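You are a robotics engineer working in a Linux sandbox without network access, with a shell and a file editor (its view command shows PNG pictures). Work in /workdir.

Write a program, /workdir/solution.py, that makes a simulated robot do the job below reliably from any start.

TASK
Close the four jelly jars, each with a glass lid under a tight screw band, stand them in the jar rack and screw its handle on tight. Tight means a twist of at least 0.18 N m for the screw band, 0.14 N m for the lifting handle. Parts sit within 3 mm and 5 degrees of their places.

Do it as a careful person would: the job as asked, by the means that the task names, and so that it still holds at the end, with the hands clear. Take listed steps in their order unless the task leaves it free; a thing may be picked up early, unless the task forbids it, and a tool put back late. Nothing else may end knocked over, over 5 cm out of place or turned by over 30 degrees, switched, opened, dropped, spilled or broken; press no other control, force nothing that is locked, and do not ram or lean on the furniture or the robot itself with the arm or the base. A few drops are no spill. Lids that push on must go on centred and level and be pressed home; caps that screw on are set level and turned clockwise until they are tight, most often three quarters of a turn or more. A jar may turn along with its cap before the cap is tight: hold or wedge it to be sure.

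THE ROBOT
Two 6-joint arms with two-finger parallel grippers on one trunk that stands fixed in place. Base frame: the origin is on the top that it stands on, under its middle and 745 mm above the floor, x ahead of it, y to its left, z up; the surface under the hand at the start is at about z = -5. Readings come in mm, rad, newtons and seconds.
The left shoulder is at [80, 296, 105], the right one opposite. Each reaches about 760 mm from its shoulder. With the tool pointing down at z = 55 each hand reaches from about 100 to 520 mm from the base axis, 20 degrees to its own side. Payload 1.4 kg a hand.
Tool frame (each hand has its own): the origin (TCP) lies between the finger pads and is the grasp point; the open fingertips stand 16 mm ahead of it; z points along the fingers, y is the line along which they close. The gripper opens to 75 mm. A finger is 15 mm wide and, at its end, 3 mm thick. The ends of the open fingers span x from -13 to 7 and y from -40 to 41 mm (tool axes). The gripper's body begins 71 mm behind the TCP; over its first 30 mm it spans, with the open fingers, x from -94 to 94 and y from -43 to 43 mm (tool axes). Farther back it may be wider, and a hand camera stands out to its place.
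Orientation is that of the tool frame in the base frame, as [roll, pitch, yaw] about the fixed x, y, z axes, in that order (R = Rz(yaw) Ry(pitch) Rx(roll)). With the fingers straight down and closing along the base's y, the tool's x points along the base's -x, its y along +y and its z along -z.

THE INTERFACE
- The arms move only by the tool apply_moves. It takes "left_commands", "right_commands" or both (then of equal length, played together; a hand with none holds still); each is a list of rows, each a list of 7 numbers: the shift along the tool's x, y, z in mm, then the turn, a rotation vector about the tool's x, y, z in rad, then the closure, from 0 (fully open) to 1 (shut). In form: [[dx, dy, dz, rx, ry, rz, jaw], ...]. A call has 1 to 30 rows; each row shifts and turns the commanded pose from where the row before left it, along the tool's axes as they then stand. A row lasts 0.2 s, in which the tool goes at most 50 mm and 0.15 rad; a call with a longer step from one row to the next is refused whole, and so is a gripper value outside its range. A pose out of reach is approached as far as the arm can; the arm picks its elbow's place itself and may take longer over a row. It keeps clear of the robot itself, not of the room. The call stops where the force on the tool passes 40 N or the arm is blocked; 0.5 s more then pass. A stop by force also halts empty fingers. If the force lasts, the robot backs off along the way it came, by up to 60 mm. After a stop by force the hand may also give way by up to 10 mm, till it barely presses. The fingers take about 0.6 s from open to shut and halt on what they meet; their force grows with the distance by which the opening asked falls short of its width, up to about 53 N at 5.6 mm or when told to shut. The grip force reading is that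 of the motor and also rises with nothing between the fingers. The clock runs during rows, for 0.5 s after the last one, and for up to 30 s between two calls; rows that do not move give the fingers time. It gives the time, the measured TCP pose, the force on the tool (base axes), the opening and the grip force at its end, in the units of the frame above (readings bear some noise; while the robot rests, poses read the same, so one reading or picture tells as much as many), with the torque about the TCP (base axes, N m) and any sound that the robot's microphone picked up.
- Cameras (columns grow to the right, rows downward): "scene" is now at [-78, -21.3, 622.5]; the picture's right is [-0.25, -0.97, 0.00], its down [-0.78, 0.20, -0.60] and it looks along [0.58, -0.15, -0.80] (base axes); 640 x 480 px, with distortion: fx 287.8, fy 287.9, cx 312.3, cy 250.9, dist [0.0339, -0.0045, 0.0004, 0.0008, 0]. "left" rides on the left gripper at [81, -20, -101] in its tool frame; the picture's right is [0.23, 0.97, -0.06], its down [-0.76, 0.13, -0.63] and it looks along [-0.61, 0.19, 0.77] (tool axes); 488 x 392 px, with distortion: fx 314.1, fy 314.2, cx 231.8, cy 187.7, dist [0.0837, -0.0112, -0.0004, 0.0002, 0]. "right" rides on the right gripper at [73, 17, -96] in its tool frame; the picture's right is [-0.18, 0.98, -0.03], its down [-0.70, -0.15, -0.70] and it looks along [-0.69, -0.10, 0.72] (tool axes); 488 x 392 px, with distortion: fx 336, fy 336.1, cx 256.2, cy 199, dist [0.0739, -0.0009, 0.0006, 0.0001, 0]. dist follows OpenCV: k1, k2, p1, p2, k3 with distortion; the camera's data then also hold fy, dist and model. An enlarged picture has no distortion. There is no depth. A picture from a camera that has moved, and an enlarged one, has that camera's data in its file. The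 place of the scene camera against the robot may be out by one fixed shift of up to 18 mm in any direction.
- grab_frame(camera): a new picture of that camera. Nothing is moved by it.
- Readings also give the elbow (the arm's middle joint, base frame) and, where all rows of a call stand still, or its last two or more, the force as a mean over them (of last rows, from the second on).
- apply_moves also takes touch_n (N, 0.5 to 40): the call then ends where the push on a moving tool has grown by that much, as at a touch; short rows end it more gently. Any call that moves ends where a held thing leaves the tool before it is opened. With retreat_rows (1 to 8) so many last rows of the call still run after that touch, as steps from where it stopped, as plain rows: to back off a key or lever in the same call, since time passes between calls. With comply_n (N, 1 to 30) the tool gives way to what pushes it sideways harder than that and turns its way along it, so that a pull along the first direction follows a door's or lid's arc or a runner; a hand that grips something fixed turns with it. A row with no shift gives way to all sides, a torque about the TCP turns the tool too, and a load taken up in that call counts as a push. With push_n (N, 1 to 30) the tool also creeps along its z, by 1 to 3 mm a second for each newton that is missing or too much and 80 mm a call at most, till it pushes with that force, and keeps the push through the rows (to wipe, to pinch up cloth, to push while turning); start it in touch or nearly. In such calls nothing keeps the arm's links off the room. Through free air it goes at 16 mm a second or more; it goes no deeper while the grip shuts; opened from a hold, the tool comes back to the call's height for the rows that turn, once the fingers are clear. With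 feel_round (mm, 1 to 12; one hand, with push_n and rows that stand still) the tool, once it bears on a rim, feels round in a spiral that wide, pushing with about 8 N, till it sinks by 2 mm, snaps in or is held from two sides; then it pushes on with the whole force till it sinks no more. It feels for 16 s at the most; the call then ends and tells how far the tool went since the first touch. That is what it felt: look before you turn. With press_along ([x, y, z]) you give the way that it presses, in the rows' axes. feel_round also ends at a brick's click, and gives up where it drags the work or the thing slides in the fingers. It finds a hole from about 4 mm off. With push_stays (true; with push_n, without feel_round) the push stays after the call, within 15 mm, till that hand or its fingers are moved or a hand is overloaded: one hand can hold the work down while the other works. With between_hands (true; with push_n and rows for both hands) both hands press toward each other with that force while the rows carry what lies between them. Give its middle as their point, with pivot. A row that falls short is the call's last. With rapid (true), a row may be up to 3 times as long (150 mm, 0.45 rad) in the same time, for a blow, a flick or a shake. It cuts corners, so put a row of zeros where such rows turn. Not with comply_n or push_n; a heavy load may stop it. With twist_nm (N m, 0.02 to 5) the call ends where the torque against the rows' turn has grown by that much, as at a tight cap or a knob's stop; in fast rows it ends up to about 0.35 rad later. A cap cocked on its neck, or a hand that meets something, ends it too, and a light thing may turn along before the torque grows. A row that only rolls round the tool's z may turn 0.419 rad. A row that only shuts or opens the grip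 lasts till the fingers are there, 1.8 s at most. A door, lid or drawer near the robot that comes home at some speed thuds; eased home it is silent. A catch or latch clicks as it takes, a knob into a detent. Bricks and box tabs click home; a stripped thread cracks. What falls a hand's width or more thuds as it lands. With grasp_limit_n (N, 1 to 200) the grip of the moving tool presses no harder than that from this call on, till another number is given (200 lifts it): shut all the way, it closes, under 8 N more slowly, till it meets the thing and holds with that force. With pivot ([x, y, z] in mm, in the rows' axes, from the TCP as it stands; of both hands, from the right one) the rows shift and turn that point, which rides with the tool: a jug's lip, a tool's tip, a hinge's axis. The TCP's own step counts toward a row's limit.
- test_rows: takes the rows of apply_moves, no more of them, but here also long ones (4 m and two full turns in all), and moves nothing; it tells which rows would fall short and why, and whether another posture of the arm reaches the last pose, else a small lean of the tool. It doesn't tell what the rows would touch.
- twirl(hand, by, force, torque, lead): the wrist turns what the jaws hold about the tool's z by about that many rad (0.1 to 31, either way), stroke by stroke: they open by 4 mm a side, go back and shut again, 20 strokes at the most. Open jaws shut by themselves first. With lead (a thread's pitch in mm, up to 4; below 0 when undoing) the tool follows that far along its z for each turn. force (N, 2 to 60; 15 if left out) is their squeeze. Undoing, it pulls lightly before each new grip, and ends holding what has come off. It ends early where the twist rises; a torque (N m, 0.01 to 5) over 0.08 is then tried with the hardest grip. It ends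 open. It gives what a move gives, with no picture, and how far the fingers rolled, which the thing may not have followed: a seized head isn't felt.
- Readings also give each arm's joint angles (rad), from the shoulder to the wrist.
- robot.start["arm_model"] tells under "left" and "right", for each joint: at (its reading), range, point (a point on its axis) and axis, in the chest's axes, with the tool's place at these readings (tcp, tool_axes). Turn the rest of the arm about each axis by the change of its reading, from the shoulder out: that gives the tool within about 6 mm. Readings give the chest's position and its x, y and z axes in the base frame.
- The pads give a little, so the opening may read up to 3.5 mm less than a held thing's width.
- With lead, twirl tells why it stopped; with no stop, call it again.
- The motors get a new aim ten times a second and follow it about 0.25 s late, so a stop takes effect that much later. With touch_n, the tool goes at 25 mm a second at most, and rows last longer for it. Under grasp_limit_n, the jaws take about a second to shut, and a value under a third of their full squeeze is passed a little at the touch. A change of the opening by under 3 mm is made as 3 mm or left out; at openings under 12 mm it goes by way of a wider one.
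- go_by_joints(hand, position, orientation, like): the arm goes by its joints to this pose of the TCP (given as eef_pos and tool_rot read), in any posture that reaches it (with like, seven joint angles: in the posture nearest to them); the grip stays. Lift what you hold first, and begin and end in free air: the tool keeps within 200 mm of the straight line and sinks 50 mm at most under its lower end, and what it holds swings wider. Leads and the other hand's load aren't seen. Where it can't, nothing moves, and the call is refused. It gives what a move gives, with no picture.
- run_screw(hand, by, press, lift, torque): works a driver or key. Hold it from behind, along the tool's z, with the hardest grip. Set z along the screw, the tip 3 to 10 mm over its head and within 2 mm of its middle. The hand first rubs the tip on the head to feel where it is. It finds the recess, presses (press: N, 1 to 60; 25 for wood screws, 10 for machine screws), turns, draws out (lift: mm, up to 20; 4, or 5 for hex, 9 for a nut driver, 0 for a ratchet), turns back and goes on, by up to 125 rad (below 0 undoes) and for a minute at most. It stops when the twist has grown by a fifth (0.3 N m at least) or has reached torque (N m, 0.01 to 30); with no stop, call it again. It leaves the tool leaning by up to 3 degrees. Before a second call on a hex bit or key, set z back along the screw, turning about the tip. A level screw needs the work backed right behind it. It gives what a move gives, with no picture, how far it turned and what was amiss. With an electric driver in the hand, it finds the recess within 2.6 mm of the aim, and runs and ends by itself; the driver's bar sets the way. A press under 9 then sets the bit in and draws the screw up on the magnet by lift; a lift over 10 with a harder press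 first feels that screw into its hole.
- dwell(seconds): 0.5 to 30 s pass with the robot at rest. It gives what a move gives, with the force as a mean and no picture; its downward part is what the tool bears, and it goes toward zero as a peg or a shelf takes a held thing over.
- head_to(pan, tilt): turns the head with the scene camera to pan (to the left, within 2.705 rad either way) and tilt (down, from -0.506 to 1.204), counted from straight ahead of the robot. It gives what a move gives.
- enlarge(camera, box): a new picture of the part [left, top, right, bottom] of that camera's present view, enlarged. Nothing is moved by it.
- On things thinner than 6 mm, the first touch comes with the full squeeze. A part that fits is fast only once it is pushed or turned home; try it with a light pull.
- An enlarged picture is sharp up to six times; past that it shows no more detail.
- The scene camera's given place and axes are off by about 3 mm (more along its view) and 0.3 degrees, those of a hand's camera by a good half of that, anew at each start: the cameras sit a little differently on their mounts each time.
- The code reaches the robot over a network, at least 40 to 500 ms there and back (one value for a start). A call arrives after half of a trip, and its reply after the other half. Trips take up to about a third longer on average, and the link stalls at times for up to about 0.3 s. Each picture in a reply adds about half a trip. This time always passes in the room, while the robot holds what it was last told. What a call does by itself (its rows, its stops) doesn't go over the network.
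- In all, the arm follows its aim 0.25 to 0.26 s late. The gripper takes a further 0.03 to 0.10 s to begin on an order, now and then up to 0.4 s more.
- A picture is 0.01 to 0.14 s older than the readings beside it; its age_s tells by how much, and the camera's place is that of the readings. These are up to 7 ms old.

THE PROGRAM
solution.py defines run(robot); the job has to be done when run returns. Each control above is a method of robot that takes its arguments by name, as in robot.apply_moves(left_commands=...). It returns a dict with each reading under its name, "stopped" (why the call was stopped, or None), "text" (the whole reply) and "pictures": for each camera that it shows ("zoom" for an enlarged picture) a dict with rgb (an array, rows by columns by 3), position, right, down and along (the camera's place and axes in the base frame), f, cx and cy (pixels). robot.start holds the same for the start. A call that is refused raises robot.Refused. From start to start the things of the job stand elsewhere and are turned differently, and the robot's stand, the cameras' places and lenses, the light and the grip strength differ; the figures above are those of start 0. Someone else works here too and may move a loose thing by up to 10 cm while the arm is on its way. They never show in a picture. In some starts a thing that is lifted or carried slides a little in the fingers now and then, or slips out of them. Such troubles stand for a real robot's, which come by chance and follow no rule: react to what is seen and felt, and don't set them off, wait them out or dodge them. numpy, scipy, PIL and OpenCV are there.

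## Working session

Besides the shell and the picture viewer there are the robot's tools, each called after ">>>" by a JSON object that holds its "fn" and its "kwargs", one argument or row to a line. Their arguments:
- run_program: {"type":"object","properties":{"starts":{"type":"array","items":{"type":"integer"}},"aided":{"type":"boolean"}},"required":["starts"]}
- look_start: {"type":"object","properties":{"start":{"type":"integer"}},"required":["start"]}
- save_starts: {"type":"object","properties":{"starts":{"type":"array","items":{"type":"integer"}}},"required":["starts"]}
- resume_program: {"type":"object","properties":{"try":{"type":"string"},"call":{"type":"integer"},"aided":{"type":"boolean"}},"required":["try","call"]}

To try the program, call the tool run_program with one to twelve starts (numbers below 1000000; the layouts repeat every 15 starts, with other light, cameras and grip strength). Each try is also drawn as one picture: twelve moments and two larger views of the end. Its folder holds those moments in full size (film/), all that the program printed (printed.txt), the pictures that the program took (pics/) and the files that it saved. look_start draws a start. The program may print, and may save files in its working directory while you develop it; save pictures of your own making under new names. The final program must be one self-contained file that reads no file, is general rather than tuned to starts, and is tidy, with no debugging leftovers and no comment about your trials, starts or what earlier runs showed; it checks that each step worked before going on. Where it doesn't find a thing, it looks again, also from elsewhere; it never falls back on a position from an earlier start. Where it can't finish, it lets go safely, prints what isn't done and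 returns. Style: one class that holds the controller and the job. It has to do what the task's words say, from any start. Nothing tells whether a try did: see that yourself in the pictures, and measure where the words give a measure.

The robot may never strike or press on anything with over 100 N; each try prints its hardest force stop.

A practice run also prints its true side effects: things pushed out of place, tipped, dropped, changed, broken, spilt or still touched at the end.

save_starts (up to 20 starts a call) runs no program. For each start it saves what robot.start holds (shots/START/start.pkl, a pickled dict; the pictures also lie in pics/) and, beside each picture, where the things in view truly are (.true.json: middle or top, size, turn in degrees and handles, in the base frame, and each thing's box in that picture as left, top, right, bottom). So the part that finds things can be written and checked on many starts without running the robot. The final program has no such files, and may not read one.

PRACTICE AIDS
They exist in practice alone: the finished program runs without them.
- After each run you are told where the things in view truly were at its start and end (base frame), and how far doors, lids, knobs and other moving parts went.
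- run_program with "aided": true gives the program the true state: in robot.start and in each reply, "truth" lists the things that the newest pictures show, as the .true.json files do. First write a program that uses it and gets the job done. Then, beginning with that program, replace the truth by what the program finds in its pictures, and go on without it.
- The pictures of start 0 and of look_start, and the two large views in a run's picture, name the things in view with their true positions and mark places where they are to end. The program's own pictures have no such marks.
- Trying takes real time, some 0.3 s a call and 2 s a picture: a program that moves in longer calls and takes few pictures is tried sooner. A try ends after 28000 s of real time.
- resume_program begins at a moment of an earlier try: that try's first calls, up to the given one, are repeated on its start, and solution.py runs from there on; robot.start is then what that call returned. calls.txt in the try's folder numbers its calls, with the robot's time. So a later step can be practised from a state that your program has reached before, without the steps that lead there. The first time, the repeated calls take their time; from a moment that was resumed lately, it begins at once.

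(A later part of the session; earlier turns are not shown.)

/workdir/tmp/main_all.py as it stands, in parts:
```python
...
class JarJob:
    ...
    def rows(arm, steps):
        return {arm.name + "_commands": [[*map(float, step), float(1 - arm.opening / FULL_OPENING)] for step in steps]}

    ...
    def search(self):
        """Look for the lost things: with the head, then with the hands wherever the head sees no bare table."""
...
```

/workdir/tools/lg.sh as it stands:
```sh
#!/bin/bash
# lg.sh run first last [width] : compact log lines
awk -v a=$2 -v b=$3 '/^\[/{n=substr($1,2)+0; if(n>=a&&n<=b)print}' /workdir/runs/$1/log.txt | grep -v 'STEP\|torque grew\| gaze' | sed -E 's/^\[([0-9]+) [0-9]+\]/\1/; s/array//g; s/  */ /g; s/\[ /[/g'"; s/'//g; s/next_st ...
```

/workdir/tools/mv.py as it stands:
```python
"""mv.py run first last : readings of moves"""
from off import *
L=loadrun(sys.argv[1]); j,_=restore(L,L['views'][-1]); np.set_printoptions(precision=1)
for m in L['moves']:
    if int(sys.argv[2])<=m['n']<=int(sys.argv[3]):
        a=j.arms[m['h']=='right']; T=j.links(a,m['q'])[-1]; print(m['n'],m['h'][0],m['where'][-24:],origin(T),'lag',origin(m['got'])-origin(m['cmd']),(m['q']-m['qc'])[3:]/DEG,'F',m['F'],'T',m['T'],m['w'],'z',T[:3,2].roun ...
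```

```bash
cd /workdir/tools; ./lg.sh 042_start118 228 345 210 | grep -v "fit identify.* 0\.[0-4]"; python mv.py 042_start118 280 304; echo; ./lg.sh 042_start121 638 680 210 | grep -v "fit identify.* 0\.[0-4]";  python mv.py 042_start121 652 672
```

```text
229 grasp right F[0.4 1.9 0.4] T[0.05, 0.02, 0.02] w54.8
233 fit set_down [229.9 -585.2 58.5] d [-1.4 0.9 1.3] [0. -0.2 -0. ] 0.54 jar[242, -585, 46]y106t2
235 press {} [229.4 -583.9 1.6] -> [229.5 -583.5 0.1] F[-0.6 0.6 3.5] T[0.02, 0.0, 0.05] w54.8 None
239 plan close_jar/put_lid (right, lid, ([121., -634., 1.]), ([380., -101., 76.]), tilt, 5, cost, 0.1) 0.4s
241 fit locate [121.7 -640.6 8.9] d [0.6 -6.9 0.8] [-0.2 -0. 0. ] 0.99 lid[135, -641, 2]y-89t0
248 grasp right F[0.8 0. -0.3] T[0.02, 0.0, 0.02] w41.3
252 fit locate [383.5 -98.8 40.5] d [3.5 2.5 -1.2] [0.6 0.3 0. ] 0.75 jar[395, -103, 36]y-120t0
254 fit aim [357. -41.8 126.2] d [0.6 0.3 -1. ] [0. -0.2 0. ] 0.99 lid[370, -43, 104]y16t0
263 press {} [383. -99.2 86.9] -> [383.8 -99.4 74.9] F[-1.3 -0.7 3.6] T[0.05, 0.11, -0.02] w41.3 None
264 fit seat [383.1 -100.4 98.7] d [0.2 0. -0.3] [-0. -0.1 0. ] 1.00 jar[395, -103, 36]y-120t0 lid[394, -101, 78]y16t0
268 fit locate [383.9 -100. 45.4] d [0.7 -1.1 -0. ] [-0.5 -0.3 0. ] 0.89 jar[395, -103, 36]y-120t0 lid[395, -102, 78]y16t0
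271 plan close_jar/put_band (right, band, ([21., -586., 0.]), ([384., -100., 79.]), tilt, 0, cost, 0.9) 0.0s
273 fit locate [22.2 -585.6 11.7] d [1.1 0.8 0.9] [-0.4 0.2 0. ] 0.93 band[36, -587, 5]y-122t0
279 grasp right F[0.8 -0.1 -0.3] T[0.01, -0.01, -0.05] w50.8
283 fit locate [383.5 -100.8 45.5] d [-0.3 -0.8 0.1] [-0.3 -0.1 -0. ] 0.88 jar[395, -103, 36]y-120t0 lid[395, -102, 78]y16t0
285 fit aim [324.3 -141.4 131.9] d [0.6 0.6 -0.5] [0. -0.3 0. ] 1.00 band[335, -143, 119]y128t1
289 press {} [383.4 -100.3 96.9] -> [386.1 -102. 78.6] F[1.6 2.4 7.9] T[-0.03, -0.01, 0.0] w50.5 None
290 fit seat [387.5 -101.8 96.9] d [2.5 -0.1 0.4] [-0.1 0.1 0. ] 0.56 jar[396, -103, 36]y-121t0 lid[396, -102, 78]y15t0 band[396, -103, 85]y123t4
290 fit seat [386.4 -101. 96.7] d [1.1 -0.2 0.6] [-0.2 -6.5 -0. ] 0.97 jar[396, -103, 36]y-121t0 lid[396, -102, 78]y15t0 band[396, -103, 85]y123t4
291 stroke 235 70 False [392.5 -96.4 98. ] F[-10.2 -6.9 6.1] T[0.28, -0.58, 0.07] w50.2 Tax 0.12
293 fit tighten_band [391.3 -95.2 110.6] d [0.3 0.4 0.7] [-0.1 -0.1 0. ] 0.70 jar[396, -95, 37]y-129t2 lid[399, -95, 82]y6t9 band[402, -96, 97]y51t4
293 fit tighten_band [391.6 -94.7 111. ] d [-0.3 0.2 0.3] [-1. 3.3 -0. ] 0.79 jar[396, -95, 37]y-129t2 lid[399, -95, 82]y6t9 band[402, -96, 97]y51t4
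295 fit tighten_band [284.2 -207.9 148.7] d [0.1 0. -0.5] [-0.1 0. 0. ] 0.75 band[298, -208, 137]y116t25
303 SETBACK a bands thread hasnt caught [close_jar, put_band, tighten_band, turn_band]
328 fit set_down [287.3 -110.5 39.7] d [0.2 0.2 -0.6] [0. 0.2 0. ] 0.98 band[298, -115, 27]y82t2
330 press {} [288.9 -110.4 8.9] -> [289.1 -111.4 -1.8] F[-0.2 0.1 6. ] T[0.13, 0.08, -0.02] w50.2 None
340 fit identify [363.6 -110.4 43.9] d [6.9 -0.4 -1.6] [-0.4 -1.7 0. ] 0.73 jar[384, -113, 36]y-114t0
344 fit identify [379.9 -113.9 23.3] d [-7.5 -4.7 -4.7] [-0. -0.9 -1.1] 0.55 jar[384, -113, 36]y-114t0
345 fit identify [380.3 -114.7 22.8] d [-11.4 7.4 -5.2] [0. -0.3 2.4] 0.56 jar[384, -113, 36]y-114t0
280 r /pick/lift/rise/straight [  21.2 -586.6   37.8] lag [-0.4 -0.5  0.1] [-0.5 -0.1  0. ] F [0.7, 0.0, -2.7] T [-0.07, 0.03, -0.03] 50.8 z [0.0, -0.02, -1.0]
281 r d/seat/aim/locate/travel [ 316.7 -432.4  138.1] lag [-0.4 -1.2  3.1] [ 0.5 -0.4  0.1] F [1.4, -1.3, -0.4] T [0.01, 0.01, 0.04] 50.8 z [0.1, -0.03, -0.99]
282 r d/seat/aim/locate/travel [ 324.5 -140.5  131.4] lag [ 0.5 -0.8  3. ] [ 0.4 -0.1  0.1] F [0.3, -0.3, -0.1] T [-0.02, -0.02, -0.02] 50.8 z [-0.0, 0.0, -1.0]
286 r jar/put_band/seat/travel [383.5 -99.2 115.4] lag [ 0.7  0.5 -0.4] [-0.3 -0.3 -0.1] F [-4.2, -3.2, -2.1] T [0.04, -0.02, 0.02] 50.8 z [-0.0, -0.0, -1.0]
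287 r and/seat/settle/straight [383.5 -98.9 115.5] lag [ 0.7  0.8 -0.3] [-0.2 -0.3 -0.2] F [-2.4, -1.6, -1.6] T [0.03, -0.03, -0.02] 50.8 z [-0.0, -0.0, -1.0]
288 r and/seat/settle/straight [383.  -99.3 115.7] lag [ 0.2  0.4 -0.1] [ 0.1  0.1 -0.1] F [1.1, 0.1, -0.6] T [0.01, 0.02, 0.06] 50.8 z [-0.0, -0.01, -1.0]
289 r ut_band/seat/press/press [ 385.5 -100.8   97.4] lag [  2.4  -1.  -18.3] [-4.5  1.  -0. ] F [1.6, 2.4, 7.9] T [-0.03, -0.01, 0.0] 50.5 z [0.01, -0.02, -1.0]
291 r r/put_band/stroke/stroke [392.5 -96.4  98. ] lag [4.7 4.2 2. ] [-1.7  0.4  0.3] F [-10.2, -6.9, 6.1] T [0.28, -0.58, 0.07] 50.2 z [-0.08, -0.05, -1.0]
292 r _band/lift/rise/straight [391.9 -95.  111.7] lag [-0.7  1.4 -4.7] [ 1.  -1.1 -0.1] F [4.6, 3.9, 0.4] T [0.08, -0.16, 0.02] 50.2 z [-0.06, -0.01, -1.0]
294 r band/tighten_band/travel [ 284.5 -207.8  148. ] lag [-4.8 -4.   1.8] [ 3.   0.4 -0.4] F [1.4, 0.6, 1.0] T [0.02, 0.04, -0.05] 50.2 z [0.33, 0.29, -0.9]
296 l band/tighten_band/travel [ 345.6 -141.2  120.3] lag [ 2.7 -3.5  5.5] [0.7 0.1 0.5] F [6.3, -2.8, 1.7] T [0.0, 0.01, -0.04] 74.5 z [-0.52, -0.77, -0.36]
297 l band/tighten_band/travel [ 344.6 -139.6  107.2] lag [ 3.5 -3.5  2.5] [-0.   0.   0.9] F [-7.0, 3.9, -0.6] T [-0.09, -0.01, -0.03] 74.5 z [-0.53, -0.76, -0.37]
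298 l ten_band/settle/straight [ 308.7 -185.5   81.9] lag [ 2.5 -0.   1.1] [1.8 0.3 0.2] F [0.4, 2.4, 1.1] T [0.05, 0.08, -0.01] 74.5 z [-0.54, -0.76, -0.37]
299 l ten_band/settle/straight [ 306.9 -185.1   78.8] lag [ 0.7  0.3 -2. ] [-0.7  0.1  0.2] F [-0.7, 1.3, -2.0] T [-0.05, 0.06, 0.04] 74.5 z [-0.53, -0.76, -0.37]
300 l ten_band/settle/straight [ 305.5 -186.3   81. ] lag [-0.6 -0.9  0.2] [-1.1  0.1  0.7] F [5.7, -2.2, -0.1] T [0.07, 0.01, 0.01] 74.5 z [-0.54, -0.76, -0.37]
301 l nd/turn_band/set_fingers [ 305.2 -186.5   81.4] lag [-0.9 -1.1  0.6] [-0.8  0.   0.6] F [3.1, -0.6, 1.0] T [0.11, 0.02, 0.02] 0.0 z [-0.54, -0.76, -0.37]
302 l tighten_band/set_fingers [ 304.8 -186.4   82.6] lag [-1.4 -1.   1.8] [0.  0.  0.3] F [-3.2, 2.6, 0.0] T [0.06, -0.01, 0.06] 74.8 z [-0.54, -0.76, -0.37]
303 l nd/tighten_band/straight [ 340.6 -139.7  106.5] lag [ 0.8 -2.6  0. ] [-2.1 -0.2  0.2] F [-5.1, 2.0, -0.3] T [0.02, -0.02, 0.01] 74.8 z [-0.54, -0.76, -0.36]

642 press {} [345.5 -163.3 33.9] -> [343.4 -164.2 4.1] F[2.2 1.4 6.8] T[0.17, 0.07, 0.01] w50.8 None
643 fit seat [343.1 -165.3 91.2] d [-0.2 -0. 0.2] [-0.1 -0.1 0. ] 0.80 jar[357, -168, 43]y-68t0 lid[357, -168, 85]y-78t0 band[357, -167, 85]y77t0
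646 fit let_go [344.1 -165. 51. ] d [-1.1 0.7 0. ] [-0.8 -0.1 -0. ] 0.79 jar[357, -168, 43]y-68t0 lid[357, -169, 85]y-78t0 band[357, -168, 85]y77t0
648 plan mount_handle (right, handle, ([173., -596., 3.]), ([375., -100., 124.]), tilt, 20, cost, 1.2) 0.0s
650 fit locate [169.8 -591.9 22.8] d [5.2 0.2 -1.4] [0.2 0.2 0.4] 0.89 handle[182, -594, 17]y31t0
655 grasp right F[-1.2 0.8 0.6] T[0.01, -0.01, 0.0] w59.3
658 sight [-0.4 -0.3 1.6] stud [0.5 -0. 1.6] [-0.1 0.4 -0.1]
659 fit aim [315. -140.2 188. ] d [-0.1 -0. -0.3] [0.1 -0. -0.1] 0.91 handle[330, -142, 168]y124t1
664 press {} [375.2 -100.3 137.6] -> [374. -101.1 127.9] F[1.7 1.6 7.6] T[-0.02, 0.05, 0.02] w59.3 None
665 fit seat [371.8 -102.5 167.5] d [0.1 0.1 -0.1] [0. -0.1 -0.1] 0.91 rack[388, -103, 61]y19t0 handle[387, -105, 148]y124t1
671 fit locate [382.6 -111.1 149.1] d [-1.5 13.2 0.1] [-0. 0. -2.1] 0.31 rack[388, -103, 61]y19t0 handle[354, -126, 22]y-9t172
673 SETBACK a handle or something near it isnt where it was [screw_handle, take_hold, locate]
652 r le/pick/take_hold/travel [ 163. -579.   76.] lag [ 0.6  0.6 -0.2] [-0.1 -0.1  0.2] F [1.2, -3.7, -0.1] T [0.08, -0.01, 0.05] 74.8 z [0.18, -0.3, -0.94]
653 r ake_hold/settle/straight [ 169.6 -590.1   44.7] lag [1.  0.1 2.2] [ 0.1 -0.2  0.1] F [-0.5, 0.4, 1.0] T [0.03, 0.04, 0.04] 74.8 z [0.18, -0.3, -0.94]
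654 r ake_hold/settle/straight [ 168.5 -590.1   41.4] lag [-0.1  0.1 -0.9] [-0.2 -0.   0. ] F [-0.4, 0.8, 1.9] T [0.06, 0.02, 0.01] 74.8 z [0.17, -0.3, -0.94]
655 r /grasp/grasp/set_fingers [ 168.7 -591.1   40.7] lag [ 0.1 -0.9 -1.6] [-0.2  0.1  0.1] F [-1.2, 0.8, 0.6] T [0.01, -0.01, 0.0] 59.3 z [0.17, -0.3, -0.94]
656 r /pick/lift/rise/straight [ 168.2 -592.2   56.6] lag [-0.5 -1.  -2.1] [-0.4  0.1  0. ] F [1.8, -2.3, -1.0] T [0.01, 0.02, 0.0] 59.3 z [0.17, -0.3, -0.94]
657 r t_rack/sight_rack/travel [ 315.  -140.   187.9] lag [2.1 1.1 0. ] [ 0.  -0.3 -0.2] F [-1.7, -1.2, -2.6] T [-0.01, -0.01, 0.0] 59.3 z [0.28, 0.19, -0.94]
660 r mount_handle/seat/travel [ 371.9 -102.9  176.8] lag [-1.6 -1.9 -0.4] [-0.1  0.1  0. ] F [-3.2, -2.3, -2.5] T [-0.05, -0.02, 0.03] 59.3 z [0.27, 0.18, -0.94]
661 r dle/seat/settle/straight [ 372.1 -102.9  176.8] lag [-1.4 -1.9 -0.4] [-0.1  0.1  0. ] F [-3.4, -1.4, -1.2] T [-0.01, 0.02, 0.02] 59.3 z [0.27, 0.18, -0.94]
662 r dle/seat/settle/straight [ 374.5 -100.6  177.5] lag [1.  0.3 0.3] [0.2 0.1 0.1] F [-2.8, -1.9, -2.0] T [0.01, 0.03, 0.04] 59.3 z [0.28, 0.19, -0.94]
663 r dle/seat/settle/straight [ 373.6 -101.3  177.5] lag [ 0.1 -0.4  0.3] [0.3 0.1 0.1] F [2.6, 1.4, 1.0] T [0.02, 0.0, -0.01] 59.3 z [0.27, 0.18, -0.94]
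664 r _handle/seat/press/press [ 372.  -102.5  167.8] lag [-1.5 -1.4 -9.5] [-3.3 -0.1 -0.2] F [1.7, 1.6, 7.6] T [-0.02, 0.05, 0.02] 59.3 z [0.28, 0.19, -0.94]
666 r et_go/let_go/set_fingers [ 372.9 -103.   164.9] lag [ 0.8 -0.5 -2.8] [-0.1 -0.   0.1] F [-2.1, -1.2, -0.4] T [-0.01, 0.03, 0.0] 75.0 z [0.28, 0.19, -0.94]
667 r e/let_go/let_go/straight [ 368.5 -105.6  177.9] lag [ 0.6  0.8 -4. ] [-0.9  0.   0.1] F [-2.7, -0.5, -2.6] T [0.04, -0.05, -0.01] 75.0 z [0.28, 0.19, -0.94]
670 r /take_hold/locate/travel [ 358.6 -112.6  201.3] lag [ 0.4 -0.8  0.9] [1.  0.2 0.2] F [2.1, 1.5, 3.1] T [-0.01, 0.04, -0.02] 75.0 z [0.58, 0.39, -0.71]
```

```bash
cd /workdir/tools; cat > seats4.py <<'E'
import re,glob,sys,numpy as np
def nums(s): return [float(x) for x in re.findall(r'-?\d+\.?\d*',s)]
kind=sys.argv[1]; rows=[]
for d in sorted(sum([glob.glob(f'/workdir/runs/{p}') for p in sys.argv[2:]],[])):
    Ls=open(d+'/log.txt').read().split('\n'); cur=None
    for i,l in enumerate(Ls):
        if ' plan ' in l: cur='handle' if 'plan mount_handle (' in l else 'band' if 'put_band (' in l else 'lid' if 'put_lid (' in l else None; k=0
        if ' sight ' in l and 'stud' in l: cz=nums(l.split('stud')[1])[2]
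        if ' press ' in l and cur==kind and 'fit seat' in Ls[i+1]:
            a,b=[nums(x)[:3] for x in l.split('{}')[1].split('->')]; j=i+1
            while 'fit seat' in Ls[j+1]: j+=1
            f=Ls[j]; T={m[0]:nums(m[1])+[float(m[2])] for m in re.findall(r'(\w+)\[([^\]]*)\]y-?\d+t(\d+)',f)}
            dd=nums(f.split(' d ')[1])[:7]; k+=1
            nxt=next((x for x in Ls[j+1:] if re.search('press|stroke|plan|SETBACK|STEP',x)),'')
            ok='press' not in nxt and 'SETBACK' not in nxt
            ref='rack' if kind=='handle' else 'jar'
            tr=np.subtract(T[kind],T[ref]) if kind in T and ref in T else np.full(4,np.nan)
            z=b[2]-(123.7+cz if kind=='handle' else 79 if kind=='band' else 76)
            st=nums(nxt.split('stroke')[1])[:5] if 'stroke' in nxt else []
            rows.append((d.split('/')[-1][:3]+'_'+d.split('start')[1],int(nums(l)[0]),k,round(z,1),tr,dd,ok,st))
if kind=='handle':
    for r in sorted(rows,key=lambda r:r[3]): print(f"{r[0]}#{r[2]} z{r[3]} t{r[4][2]:.0f}/{r[4][3]:.0f} sl{r[5][2]} {'Y' if r[6] else 'n'}",end=' | ')
else:
    print(len(rows)); import collections
    print('tilt',sorted(collections.Counter(round(abs(r[5][4])) for r in rows).items()))
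    print('z',sorted(collections.Counter(round(r[3]) for r in rows).items()))
    for r in rows:
        if abs(r[5][4])>2.5 or not r[6] or (r[7] and r[7][1]<190): print(r[0],r[1],r[2],'z',r[3],r[4],r[5],r[6],r[7])
E
python seats4.py handle '02[7]*' '03[3457]*' '042*'; echo; python seats4.py band '03[3457]*' '042*'
```

```text
037_106#1 z-3.0 t81/0 sl-0.7 Y | 042_117#1 z-2.8 t80/0 sl-0.4 Y | 035_90#2 z-2.7 t80/0 sl-0.2 Y | 033_76#1 z-2.5 t81/0 sl-0.3 Y | 037_105#1 z-2.1 t80/0 sl-0.1 Y | 035_89#1 z-2.0 t80/0 sl-0.8 Y | 037_109#1 z-1.9 t81/0 sl-0.4 Y | 033_74#1 z-1.7 t80/0 sl-0.8 Y | 037_101#1 z-1.7 t81/0 sl0.7 Y | 035_87#1 z-1.5 t80/0 sl-0.8 Y | 027_62#1 z-1.4 t80/0 sl-0.5 Y | 033_78#1 z-1.4 t80/0 sl0.4 Y | 033_75#1 z-1.3 t80/0 sl-0.0 Y | 037_104#2 z-1.3 t80/0 sl-0.2 Y | 037_108#1 z-1.3 t80/0 sl0.5 Y | 042_116#1 z-1.3 t81/0 sl0.3 Y | 042_119#1 z-1.2 t80/0 sl-0.2 Y | 042_122#2 z-1.2 t80/0 sl0.1 Y | 027_59#1 z-1.0 t80/0 sl-0.3 Y | 035_91#1 z-1.0 t81/0 sl0.2 Y | 033_70#1 z-0.9 t81/0 sl0.4 Y | 033_77#1 z-0.9 t80/0 sl0.2 Y | 042_120#2 z-0.9 t80/0 sl0.1 Y | 042_123#1 z-0.9 t80/0 sl0.3 Y | 033_73#1 z-0.6 t81/0 sl-0.1 Y | 033_80#1 z-0.6 t81/0 sl0.4 Y | 035_98#1 z-0.6 t81/0 sl0.3 Y | 037_111#1 z-0.5 t81/0 sl-0.2 Y | 042_113#1 z-0.5 t81/0 sl0.7 Y | 037_107#1 z-0.4 t80/0 sl0.3 Y | 042_115#2 z-0.4 t81/0 sl-0.1 Y | 033_71#2 z-0.1 t82/2 sl-0.2 Y | 037_100#2 z0.0 t81/0 sl-0.2 Y | 042_114#1 z0.4 t80/0 sl-0.0 Y | 035_88#1 z0.6 t82/3 sl-0.8 Y | 042_112#1 z1.2 t82/2 sl-0.2 Y | 042_121#1 z2.6 t87/1 sl-0.1 Y | 035_90#1 z3.1 t86/0 sl0.3 n | 037_104#1 z4.5 t86/1 sl-1.7 n | 042_122#1 z4.6 t86/0 sl0.6 n | 042_120#1 z5.1 t86/1 sl0.5 n | 037_100#1 z5.5 t87/1 sl0.0 n | 042_115#1 z5.5 t87/1 sl0.1 n | 033_71#1 z6.0 t86/6 sl0.2 n | 
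186
tilt [(0, 87), (1, 33), (2, 54), (3, 7), (4, 3), (6, 1), (10, 1)]
z [(-3, 10), (-2, 35), (-1, 28), (0, 37), (1, 30), (2, 28), (3, 8), (4, 3), (10, 1), (11, 1), (12, 2), (13, 1), (14, 2)]
033_70 226 1 z -0.9 [ 1.  0. 49.  0.] [1.1, -0.0, 0.2, -0.3, -1.6, -0.1, 0.93] True [229.0, 102.0, 378.4, 496.5, 96.9]
033_72 162 1 z -1.7 [ 1. -1. 48.  0.] [2.5, -0.1, -0.1, -0.7, -2.6, -0.0, 0.98] True [233.0, 232.0, 352.4, 457.1, 93.7]
033_78 185 1 z -1.3 [ 2.  0. 49.  0.] [2.6, -0.2, -0.0, -0.3, -4.4, 0.1, 0.98] True [232.0, 231.0, 172.3, 13.2, 94.9]
034_81 288 1 z -0.9 [ 0.  0. 48.  0.] [-0.1, 0.1, 0.4, -0.2, -2.0, 0.0, 0.98] True [232.0, 95.0, 264.2, 618.7, 96.3]
034_82 428 1 z 12.2 [nan nan nan nan] [-0.5, 0.4, 4.9, 0.6, -1.6, 0.0, 0.62] False []
034_82 437 2 z 10.6 [nan nan nan nan] [1.2, 0.4, -1.6, -0.1, -1.6, -0.0, 0.67] False []
034_82 447 3 z 11.5 [nan nan nan nan] [-2.5, -0.7, 5.1, 0.3, 2.2, 0.0, 0.55] False []
034_82 517 1 z 13.8 [nan nan nan nan] [-0.3, 1.5, 2.1, -0.1, 4.3, 0.0, 0.58] False []
034_82 529 2 z 13.6 [nan nan nan nan] [3.7, 1.0, -9.3, -0.2, 9.5, 0.0, 0.61] False []
034_82 574 1 z 12.7 [ -1.  -2.  61. 178.] [0.4, 2.0, 1.3, 0.2, 3.4, 0.0, 0.54] False []
034_83 142 1 z -0.3 [-2. -1. 51.  2.] [0.1, 0.1, 0.2, 0.3, -3.5, 0.1, 0.97] True [242.0, 242.0, 160.2, 60.4, 93.9]
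035_87 508 1 z -0.5 [ 0.  0. 49.  1.] [-0.1, -0.1, 0.5, 0.5, -2.7, 0.0, 0.99] True [238.0, 238.0, 166.6, -48.1, 95.1]
035_89 174 1 z -1.4 [ 0. -1. 48.  0.] [1.5, -0.0, 0.1, -0.2, -3.2, 0.0, 0.9] True [243.0, 243.0, 296.7, 255.6, 92.8]
042_112 254 1 z 10.4 [ 2. -3. 60.  1.] [0.2, -0.1, -0.1, 0.0, -0.2, -0.0, 0.94] False []
042_112 503 1 z 1.7 [ 1.  0. 49.  0.] [0.9, 0.2, 0.9, -0.2, -2.9, -0.1, 0.95] True [234.0, 234.0, 291.3, 581.1, 97.7]
042_117 205 1 z 0.6 [ 1. -2. 51.  1.] [0.2, 0.0, 0.1, 0.1, -2.9, 0.0, 0.99] True [235.0, 234.0, 352.5, 457.0, 95.8]
042_118 289 1 z -0.4 [ 0.  0. 49.  4.] [1.1, -0.2, 0.6, -0.2, -6.5, -0.0, 0.97] True [235.0, 70.0, 392.5, -96.4, 98.0]
042_122 343 1 z -1.1 [ 0.  0. 48.  0.] [1.1, -0.0, 0.7, -0.4, -2.7, -0.0, 0.9] True [236.0, 236.0, 295.2, 505.0, 96.4]
```

```bash
cd /workdir/tools; python seats4.py lid '03[3457]*' '042*' | cut -c1-150 | head -50; grep -h "fit seat" ../runs/03[357]*/log.txt ../runs/042*/log.txt | python -c "
import sys,re,collections
c=collections.Counter()
for l in sys.stdin:
    n=[float(x) for x in re.findall(r'-?\d+\.?\d*',l.split(' d ')[1])[:7]]; k='handle' if 'handle[' in l else 'other'
    c[k,round(abs(n[4]))]+=1
print(sorted(c.items()))"; grep -h "SETBACK" ../runs/042_start11[369]/log.txt | cut -c1-230; sed -i "s/for run in \[.*\]:/for run in sys.argv[1:]:/" meet.py; python meet.py 042_start113 042_start116; grep -h "would meet" ../runs/042*/log.txt | cut -c1-200; grep -h PROBE ../runs/042*/log.txt
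```

```text
227
tilt [(0, 223), (1, 1), (3, 2), (6, 1)]
z [(-4, 1), (-3, 11), (-2, 68), (-1, 59), (0, 23), (1, 15), (2, 25), (3, 8), (4, 15), (5, 1), (6, 1)]
033_73 413 1 z 2.1 [ 1.  1. 46.  0.] [0.1, 0.0, -0.2, -0.0, -0.0, 0.0, 0.98] False []
033_73 429 2 z 2.3 [ 1.  1. 46.  1.] [0.1, 0.0, -0.1, -0.0, -0.0, 0.0, 0.99] False []
033_73 444 3 z 4.4 [ 3.  2. 48.  0.] [0.1, 0.0, -0.2, -0.1, -0.0, 0.0, 0.98] False []
033_73 457 4 z 4.2 [ 1.  5. 48.  1.] [0.1, 0.1, -0.1, -0.1, -0.0, 0.0, 0.99] False []
033_73 469 5 z 4.3 [ 0.  4. 48.  1.] [0.1, 0.0, -0.2, -0.1, -0.0, 0.0, 0.98] False []
033_73 484 6 z 1.7 [-1.  1. 45.  1.] [0.1, 0.0, -0.1, -0.1, -0.0, 0.0, 0.98] False []
033_73 495 7 z 2.3 [ 0.  1. 46.  1.] [0.1, 0.1, -0.2, -0.0, -0.0, 0.0, 0.98] False []
033_73 508 8 z 2.2 [ 1.  1. 46.  1.] [0.1, 0.1, -0.1, -0.0, -0.0, 0.0, 0.97] False []
033_73 524 9 z 2.3 [ 1.  2. 46.  0.] [0.1, 0.0, -0.1, -0.1, -0.0, 0.0, 0.98] False []
033_73 536 10 z 4.1 [ 4.  3. 48.  1.] [0.1, 0.0, -0.1, -0.1, -0.0, 0.0, 0.98] False []
033_73 549 11 z 4.5 [ 4.  4. 48.  0.] [0.1, 0.0, -0.2, -0.1, -0.0, 0.0, 0.97] False []
033_73 561 12 z 4.0 [ 3.  5. 48.  1.] [0.1, 0.0, -0.1, -0.1, -0.0, 0.0, 0.98] False []
033_73 572 13 z 4.2 [-1.  6. 48.  1.] [0.1, 0.0, -0.2, -0.1, -0.0, 0.0, 0.97] False []
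033_73 582 14 z 4.4 [-2.  4. 48.  1.] [0.1, 0.0, -0.1, -0.1, -0.0, 0.0, 0.98] False []
033_73 597 15 z 4.0 [-1.  1. 47.  1.] [-0.0, -0.0, 0.0, -0.1, 0.0, 0.0, 0.96] False []
033_73 610 16 z 2.2 [-1.  0. 46.  1.] [0.1, 0.1, -0.1, -0.1, 0.0, 0.0, 0.98] False []
033_73 621 17 z 2.1 [ 0. -1. 46.  1.] [0.1, 0.0, -0.1, -0.1, -0.0, 0.0, 0.98] False []
033_73 637 18 z 2.1 [ 1. -1. 46.  1.] [0.1, 0.0, -0.1, -0.1, -0.0, 0.0, 0.98] False []
033_73 653 19 z 2.1 [ 2.  0. 46.  1.] [0.1, 0.0, -0.2, -0.0, -0.0, 0.0, 0.98] False []
033_74 215 1 z -2.8 [ 0. -1. 43.  0.] [1.6, 0.2, -0.1, 0.2, -2.9, -0.0, 0.96] True []
033_76 354 1 z -2.4 [-1.  0. 44.  5.] [-1.0, 0.5, -2.2, -0.0, 5.8, -0.0, 1.0] True []
035_88 450 1 z 3.6 [ 1.  0. 46.  1.] [0.1, -0.0, -0.1, -0.0, 0.0, 0.0, 1.0] False []
035_88 460 2 z 3.4 [ 1.  1. 46.  1.] [0.0, -0.0, -0.0, -0.0, 0.0, 0.0, 1.0] False []
035_88 470 3 z 3.2 [ 2.  0. 46.  1.] [0.1, 0.0, -0.1, 0.0, 0.0, -0.0, 1.0] False []
035_88 480 4 z 5.0 [ 3.  2. 48.  1.] [0.0, 0.0, -0.0, -0.0, 0.0, 0.0, 1.0] False []
035_88 492 5 z 3.6 [ 1.  1. 46.  1.] [0.1, 0.0, -0.1, 0.0, 0.0, -0.0, 1.0] False []
035_88 501 6 z 3.0 [-1.  1. 46.  1.] [0.1, 0.0, -0.1, 0.0, 0.0, -0.0, 1.0] False []
035_88 511 7 z 3.0 [ 0. -2. 46.  1.] [0.1, 0.0, -0.1, -0.0, -0.0, 0.0, 1.0] False []
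035_88 520 8 z 3.5 [ 1. -1. 46.  1.] [0.1, 0.0, -0.1, 0.0, 0.0, 0.0, 1.0] False []
035_88 530 9 z 3.7 [ 1.  0. 46.  1.] [0.1, -0.0, -0.1, -0.0, 0.0, 0.0, 1.0] False []
035_91 683 1 z 2.2 [ 1.  1. 45.  1.] [0.1, 0.0, -0.1, 0.1, -0.0, -0.0, 0.99] False []
035_91 695 2 z 2.4 [-1.  0. 45.  1.] [0.1, 0.0, -0.1, 0.0, -0.0, -0.0, 1.0] False []
035_91 710 3 z 2.2 [ 1.  0. 45.  1.] [0.0, 0.0, -0.0, 0.0, -0.0, -0.0, 1.0] False []
035_91 721 4 z 2.4 [ 0.  1. 45.  1.] [0.1, 0.0, -0.1, 0.0, -0.0, -0.0, 1.0] False []
035_91 732 5 z 2.2 [-1.  0. 45.  0.] [0.1, 0.0, -0.1, 0.0, -0.0, -0.0, 1.0] False []
037_102 151 1 z -0.5 [ 0. -1. 43.  0.] [-0.3, 0.0, 0.5, 0.1, 0.0, -0.0, 1.0] False []
037_102 254 1 z 4.5 [-4. -2. 49.  1.] [-0.3, -0.1, 0.2, 0.0, 0.0, 0.0, 1.0] False []
037_102 533 1 z 3.3 [-3.  1. 48.  3.] [-0.6, 0.1, -0.2, 0.4, 3.2, -0.0, 1.0] False []
037_103 552 1 z 2.1 [ 1.  1. 47.  2.] [0.1, 0.0, -0.2, 0.0, 0.0, -0.0, 1.0] False []
037_103 563 2 z 2.5 [ 1.  1. 47.  1.] [0.1, 0.0, -0.1, -0.0, 0.0, 0.0, 1.0] False []
037_103 575 3 z 3.9 [ 3.  2. 48.  2.] [0.1, 0.0, -0.1, -0.0, 0.0, 0.0, 1.0] False []
037_103 585 4 z 3.3 [ 1.  3. 48.  1.] [0.0, 0.0, -0.1, -0.1, 0.0, 0.0, 0.99] False []
037_103 597 5 z 3.3 [ 0.  3. 48.  2.] [-0.0, 0.0, 0.0, -0.0, 0.1, 0.0, 1.0] False []
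037_110 380 1 z 1.8 [ 0. -1. 45.  0.] [0.4, 0.1, -0.5, -0.0, -0.2, 0.0, 1.0] False []
037_110 395 2 z 1.8 [ 0.  0. 45.  1.] [0.1, -0.0, -0.1, -0.0, -0.0, 0.0, 1.0] False []
037_110 409 3 z 1.9 [ 0.  1. 45.  1.] [0.1, -0.0, -0.1, -0.0, -0.0, 0.0, 1.0] False []
037_110 424 4 z 5.7 [ 2.  5. 48.  0.] [0.2, 0.0, -0.2, 0.0, -0.1, -0.0, 1.0] False []
[(('handle', 0), 42), (('handle', 2), 2), (('handle', 6), 1), (('other', 0), 535), (('other', 1), 64), (('other', 2), 58), (('other', 3), 8), (('other', 4), 1), (('other', 6), 2)]
[284 564] SETBACK the left arm came too near the robot ['next_step', 'next_step', 'close_jar', 'put_lid', 'pick', 'take_hold', 'settle', 'straight', 'play', 'send', 'send']
[504 1004] SETBACK the right arm came too near the robot ['next_step', 'next_step', 'stand_up', 'relocate', 'carry', 'pick', 'take_hold', 'locate', 'travel', 'play', 'send', 'send']
[573 1109] SETBACK the right arm came too near the robot ['next_step', 'next_step', 'stand_up', 'relocate', 'carry', 'pick', 'take_hold', 'travel', 'play', 'send', 'send']
[335 632] SETBACK a lid or something near it isn't where it was ['next_step', 'next_step', 'close_jar', 'put_lid', 'pick', 'take_hold', 'locate']
[502 954] SETBACK there is no free way for the right arm ['next_step', 'next_step', 'close_jar', 'put_band', 'seat', 'aim', 'locate', 'travel']
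[569 1092] SETBACK there is no room for a jar ['next_step', 'next_step', 'close_jar', 'put_band', 'tighten_band', 'put_aside']
042_start113:283 left q [1.52 0.79 1.08 1.31 1.53 0.78]
    true: fx0 s37 19 at[ 53. -15. 322.]; fx15 s4 22 at[   8. -163.   40.]; fx11 s33 22 at[  65. -199.  203.] | table 81 s21
    belief: fx0 s30 23 at[-24. -77. 153.]; fx11 s33 27 at[  87. -198.  202.]; fx15 s4 28 at[  26. -159.   41.] | table 80 s21
042_start116:504 right q [ 1.74 -0.54  2.63  0.81  2.06 -1.83]
    true: fx1 s20 51 at[ 64. -87.  84.]; fx11 s29 51 at[  45. -153.  184.]; fx19 s21 54 at[ 112. -171.   84.] | table 72 s20
    belief: fx1 s20 52 at[ 56. -85.  94.]; fx19 s21 53 at[  93. -174.   84.]; fx11 s29 53 at[  35. -158.  189.] | table 72 s21
042_start116:573 right q [ 2.18 -0.43  2.58  1.03  2.22 -1.29]
    true: fx11 s21 40 at[  64. -189.   88.]; fx1 s14 48 at[ 43. -92.  82.]; fx19 s15 50 at[  88. -173.   81.] | table 76 s21
    belief: fx11 s21 42 at[  44. -193.   87.]; fx19 s15 48 at[  70. -179.   79.]; fx1 s14 51 at[ 34. -94.  91.] | table 75 s21
[283 563] !! ["left hand out of reach, approached as far as the arm can: row 3 (row 3: the arm would meet the robot's body; short by 5.0 mm and 0.0 rad)"]
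[504 1004] !! ["right hand out of reach, approached as far as the arm can: row 2 (row 2: the arm would meet the robot's body; short by 10.0 mm and 0.0 rad)"]
[573 1109] !! ["right hand out of reach, approached as far as the arm can: row 1 (row 1: the arm would meet the robot's body; short by 5.0 mm and 0.0 rad)"]
[858 1485] PROBE [-87.0, -102.0] [-87.0, -102.0] [0.05, 0.06, 0.28, 0.38]
[870 1637] PROBE [-25.0, 65.0] [-25.0, 65.0] [-0.09, 0.15, 0.17]
[956 1912] PROBE [-102.0, 18.0] [-102.0, 18.0] [-0.03, 0.13, 0.18, 0.29]
[927 1652] PROBE [-118.0, 94.0] [-118.0, 93.0] [-0.05, 0.19, 0.26]
[991 1780] PROBE [-101.0, 111.0] [-101.0, 109.0] [-0.03, 0.14, 0.22, 0.14, 0.18, 0.28]
[921 1738] PROBE [-105.0, -105.0] [-105.0, -105.0] [-0.14, 0.16]
[970 1778] PROBE [-72.0, 49.0] [-72.0, 49.0] [-0.1, 0.16]
[927 1583] PROBE [-172.0, -46.0] [-172.0, -52.0] [0.13, 0.18, 0.21, 0.2, 0.24, 0.26, 0.26, 0.25, 0.34]
[872 1549] PROBE [-14.0, -89.0] [-14.0, -89.0] [-0.02, 0.21, 0.31]
[957 1647] PROBE [12.0, 135.0] [12.0, 135.0] [-0.07, 0.07, 0.22]
```

```bash
cd /workdir && wc dev/*.py && cat tools/build.sh
```

```text
   212   1228   8988 dev/00_head.py
   153    897   7912 dev/10_arm.py
   163   1296  10178 dev/20_plan.py
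   209   1323  12193 dev/30_cam.py
   323   2140  18665 dev/40_find.py
   130   1027   8586 dev/45_fit.py
   271   1750  15600 dev/50_carry.py
   325   1796  16799 dev/60_job.py
    98    859   7452 dev/debug.py
     3      3     42 dev/final_run.py
    20    105   1676 dev/x_drop.py
    13     40    494 dev/x_exp.py
    35    103   2151 dev/x_probe.py
    17    155   1720 dev/x_probe2.py
    17     67    910 dev/x_run.py
     3      9    103 dev/x_survey.py
  1992  12798 113469 total
#!/bin/bash
# build.sh [run file]  : practice build with logging;  build.sh final : the real thing
cd /workdir
if [ "$1" = final ]; then cat dev/[0-9]*.py dev/final_run.py > solution.py; else cat dev/[0-9]*.py dev/debug.py dev/${1:-x_run}.py > solution.py; fi
python -m py_compile solution.py
```

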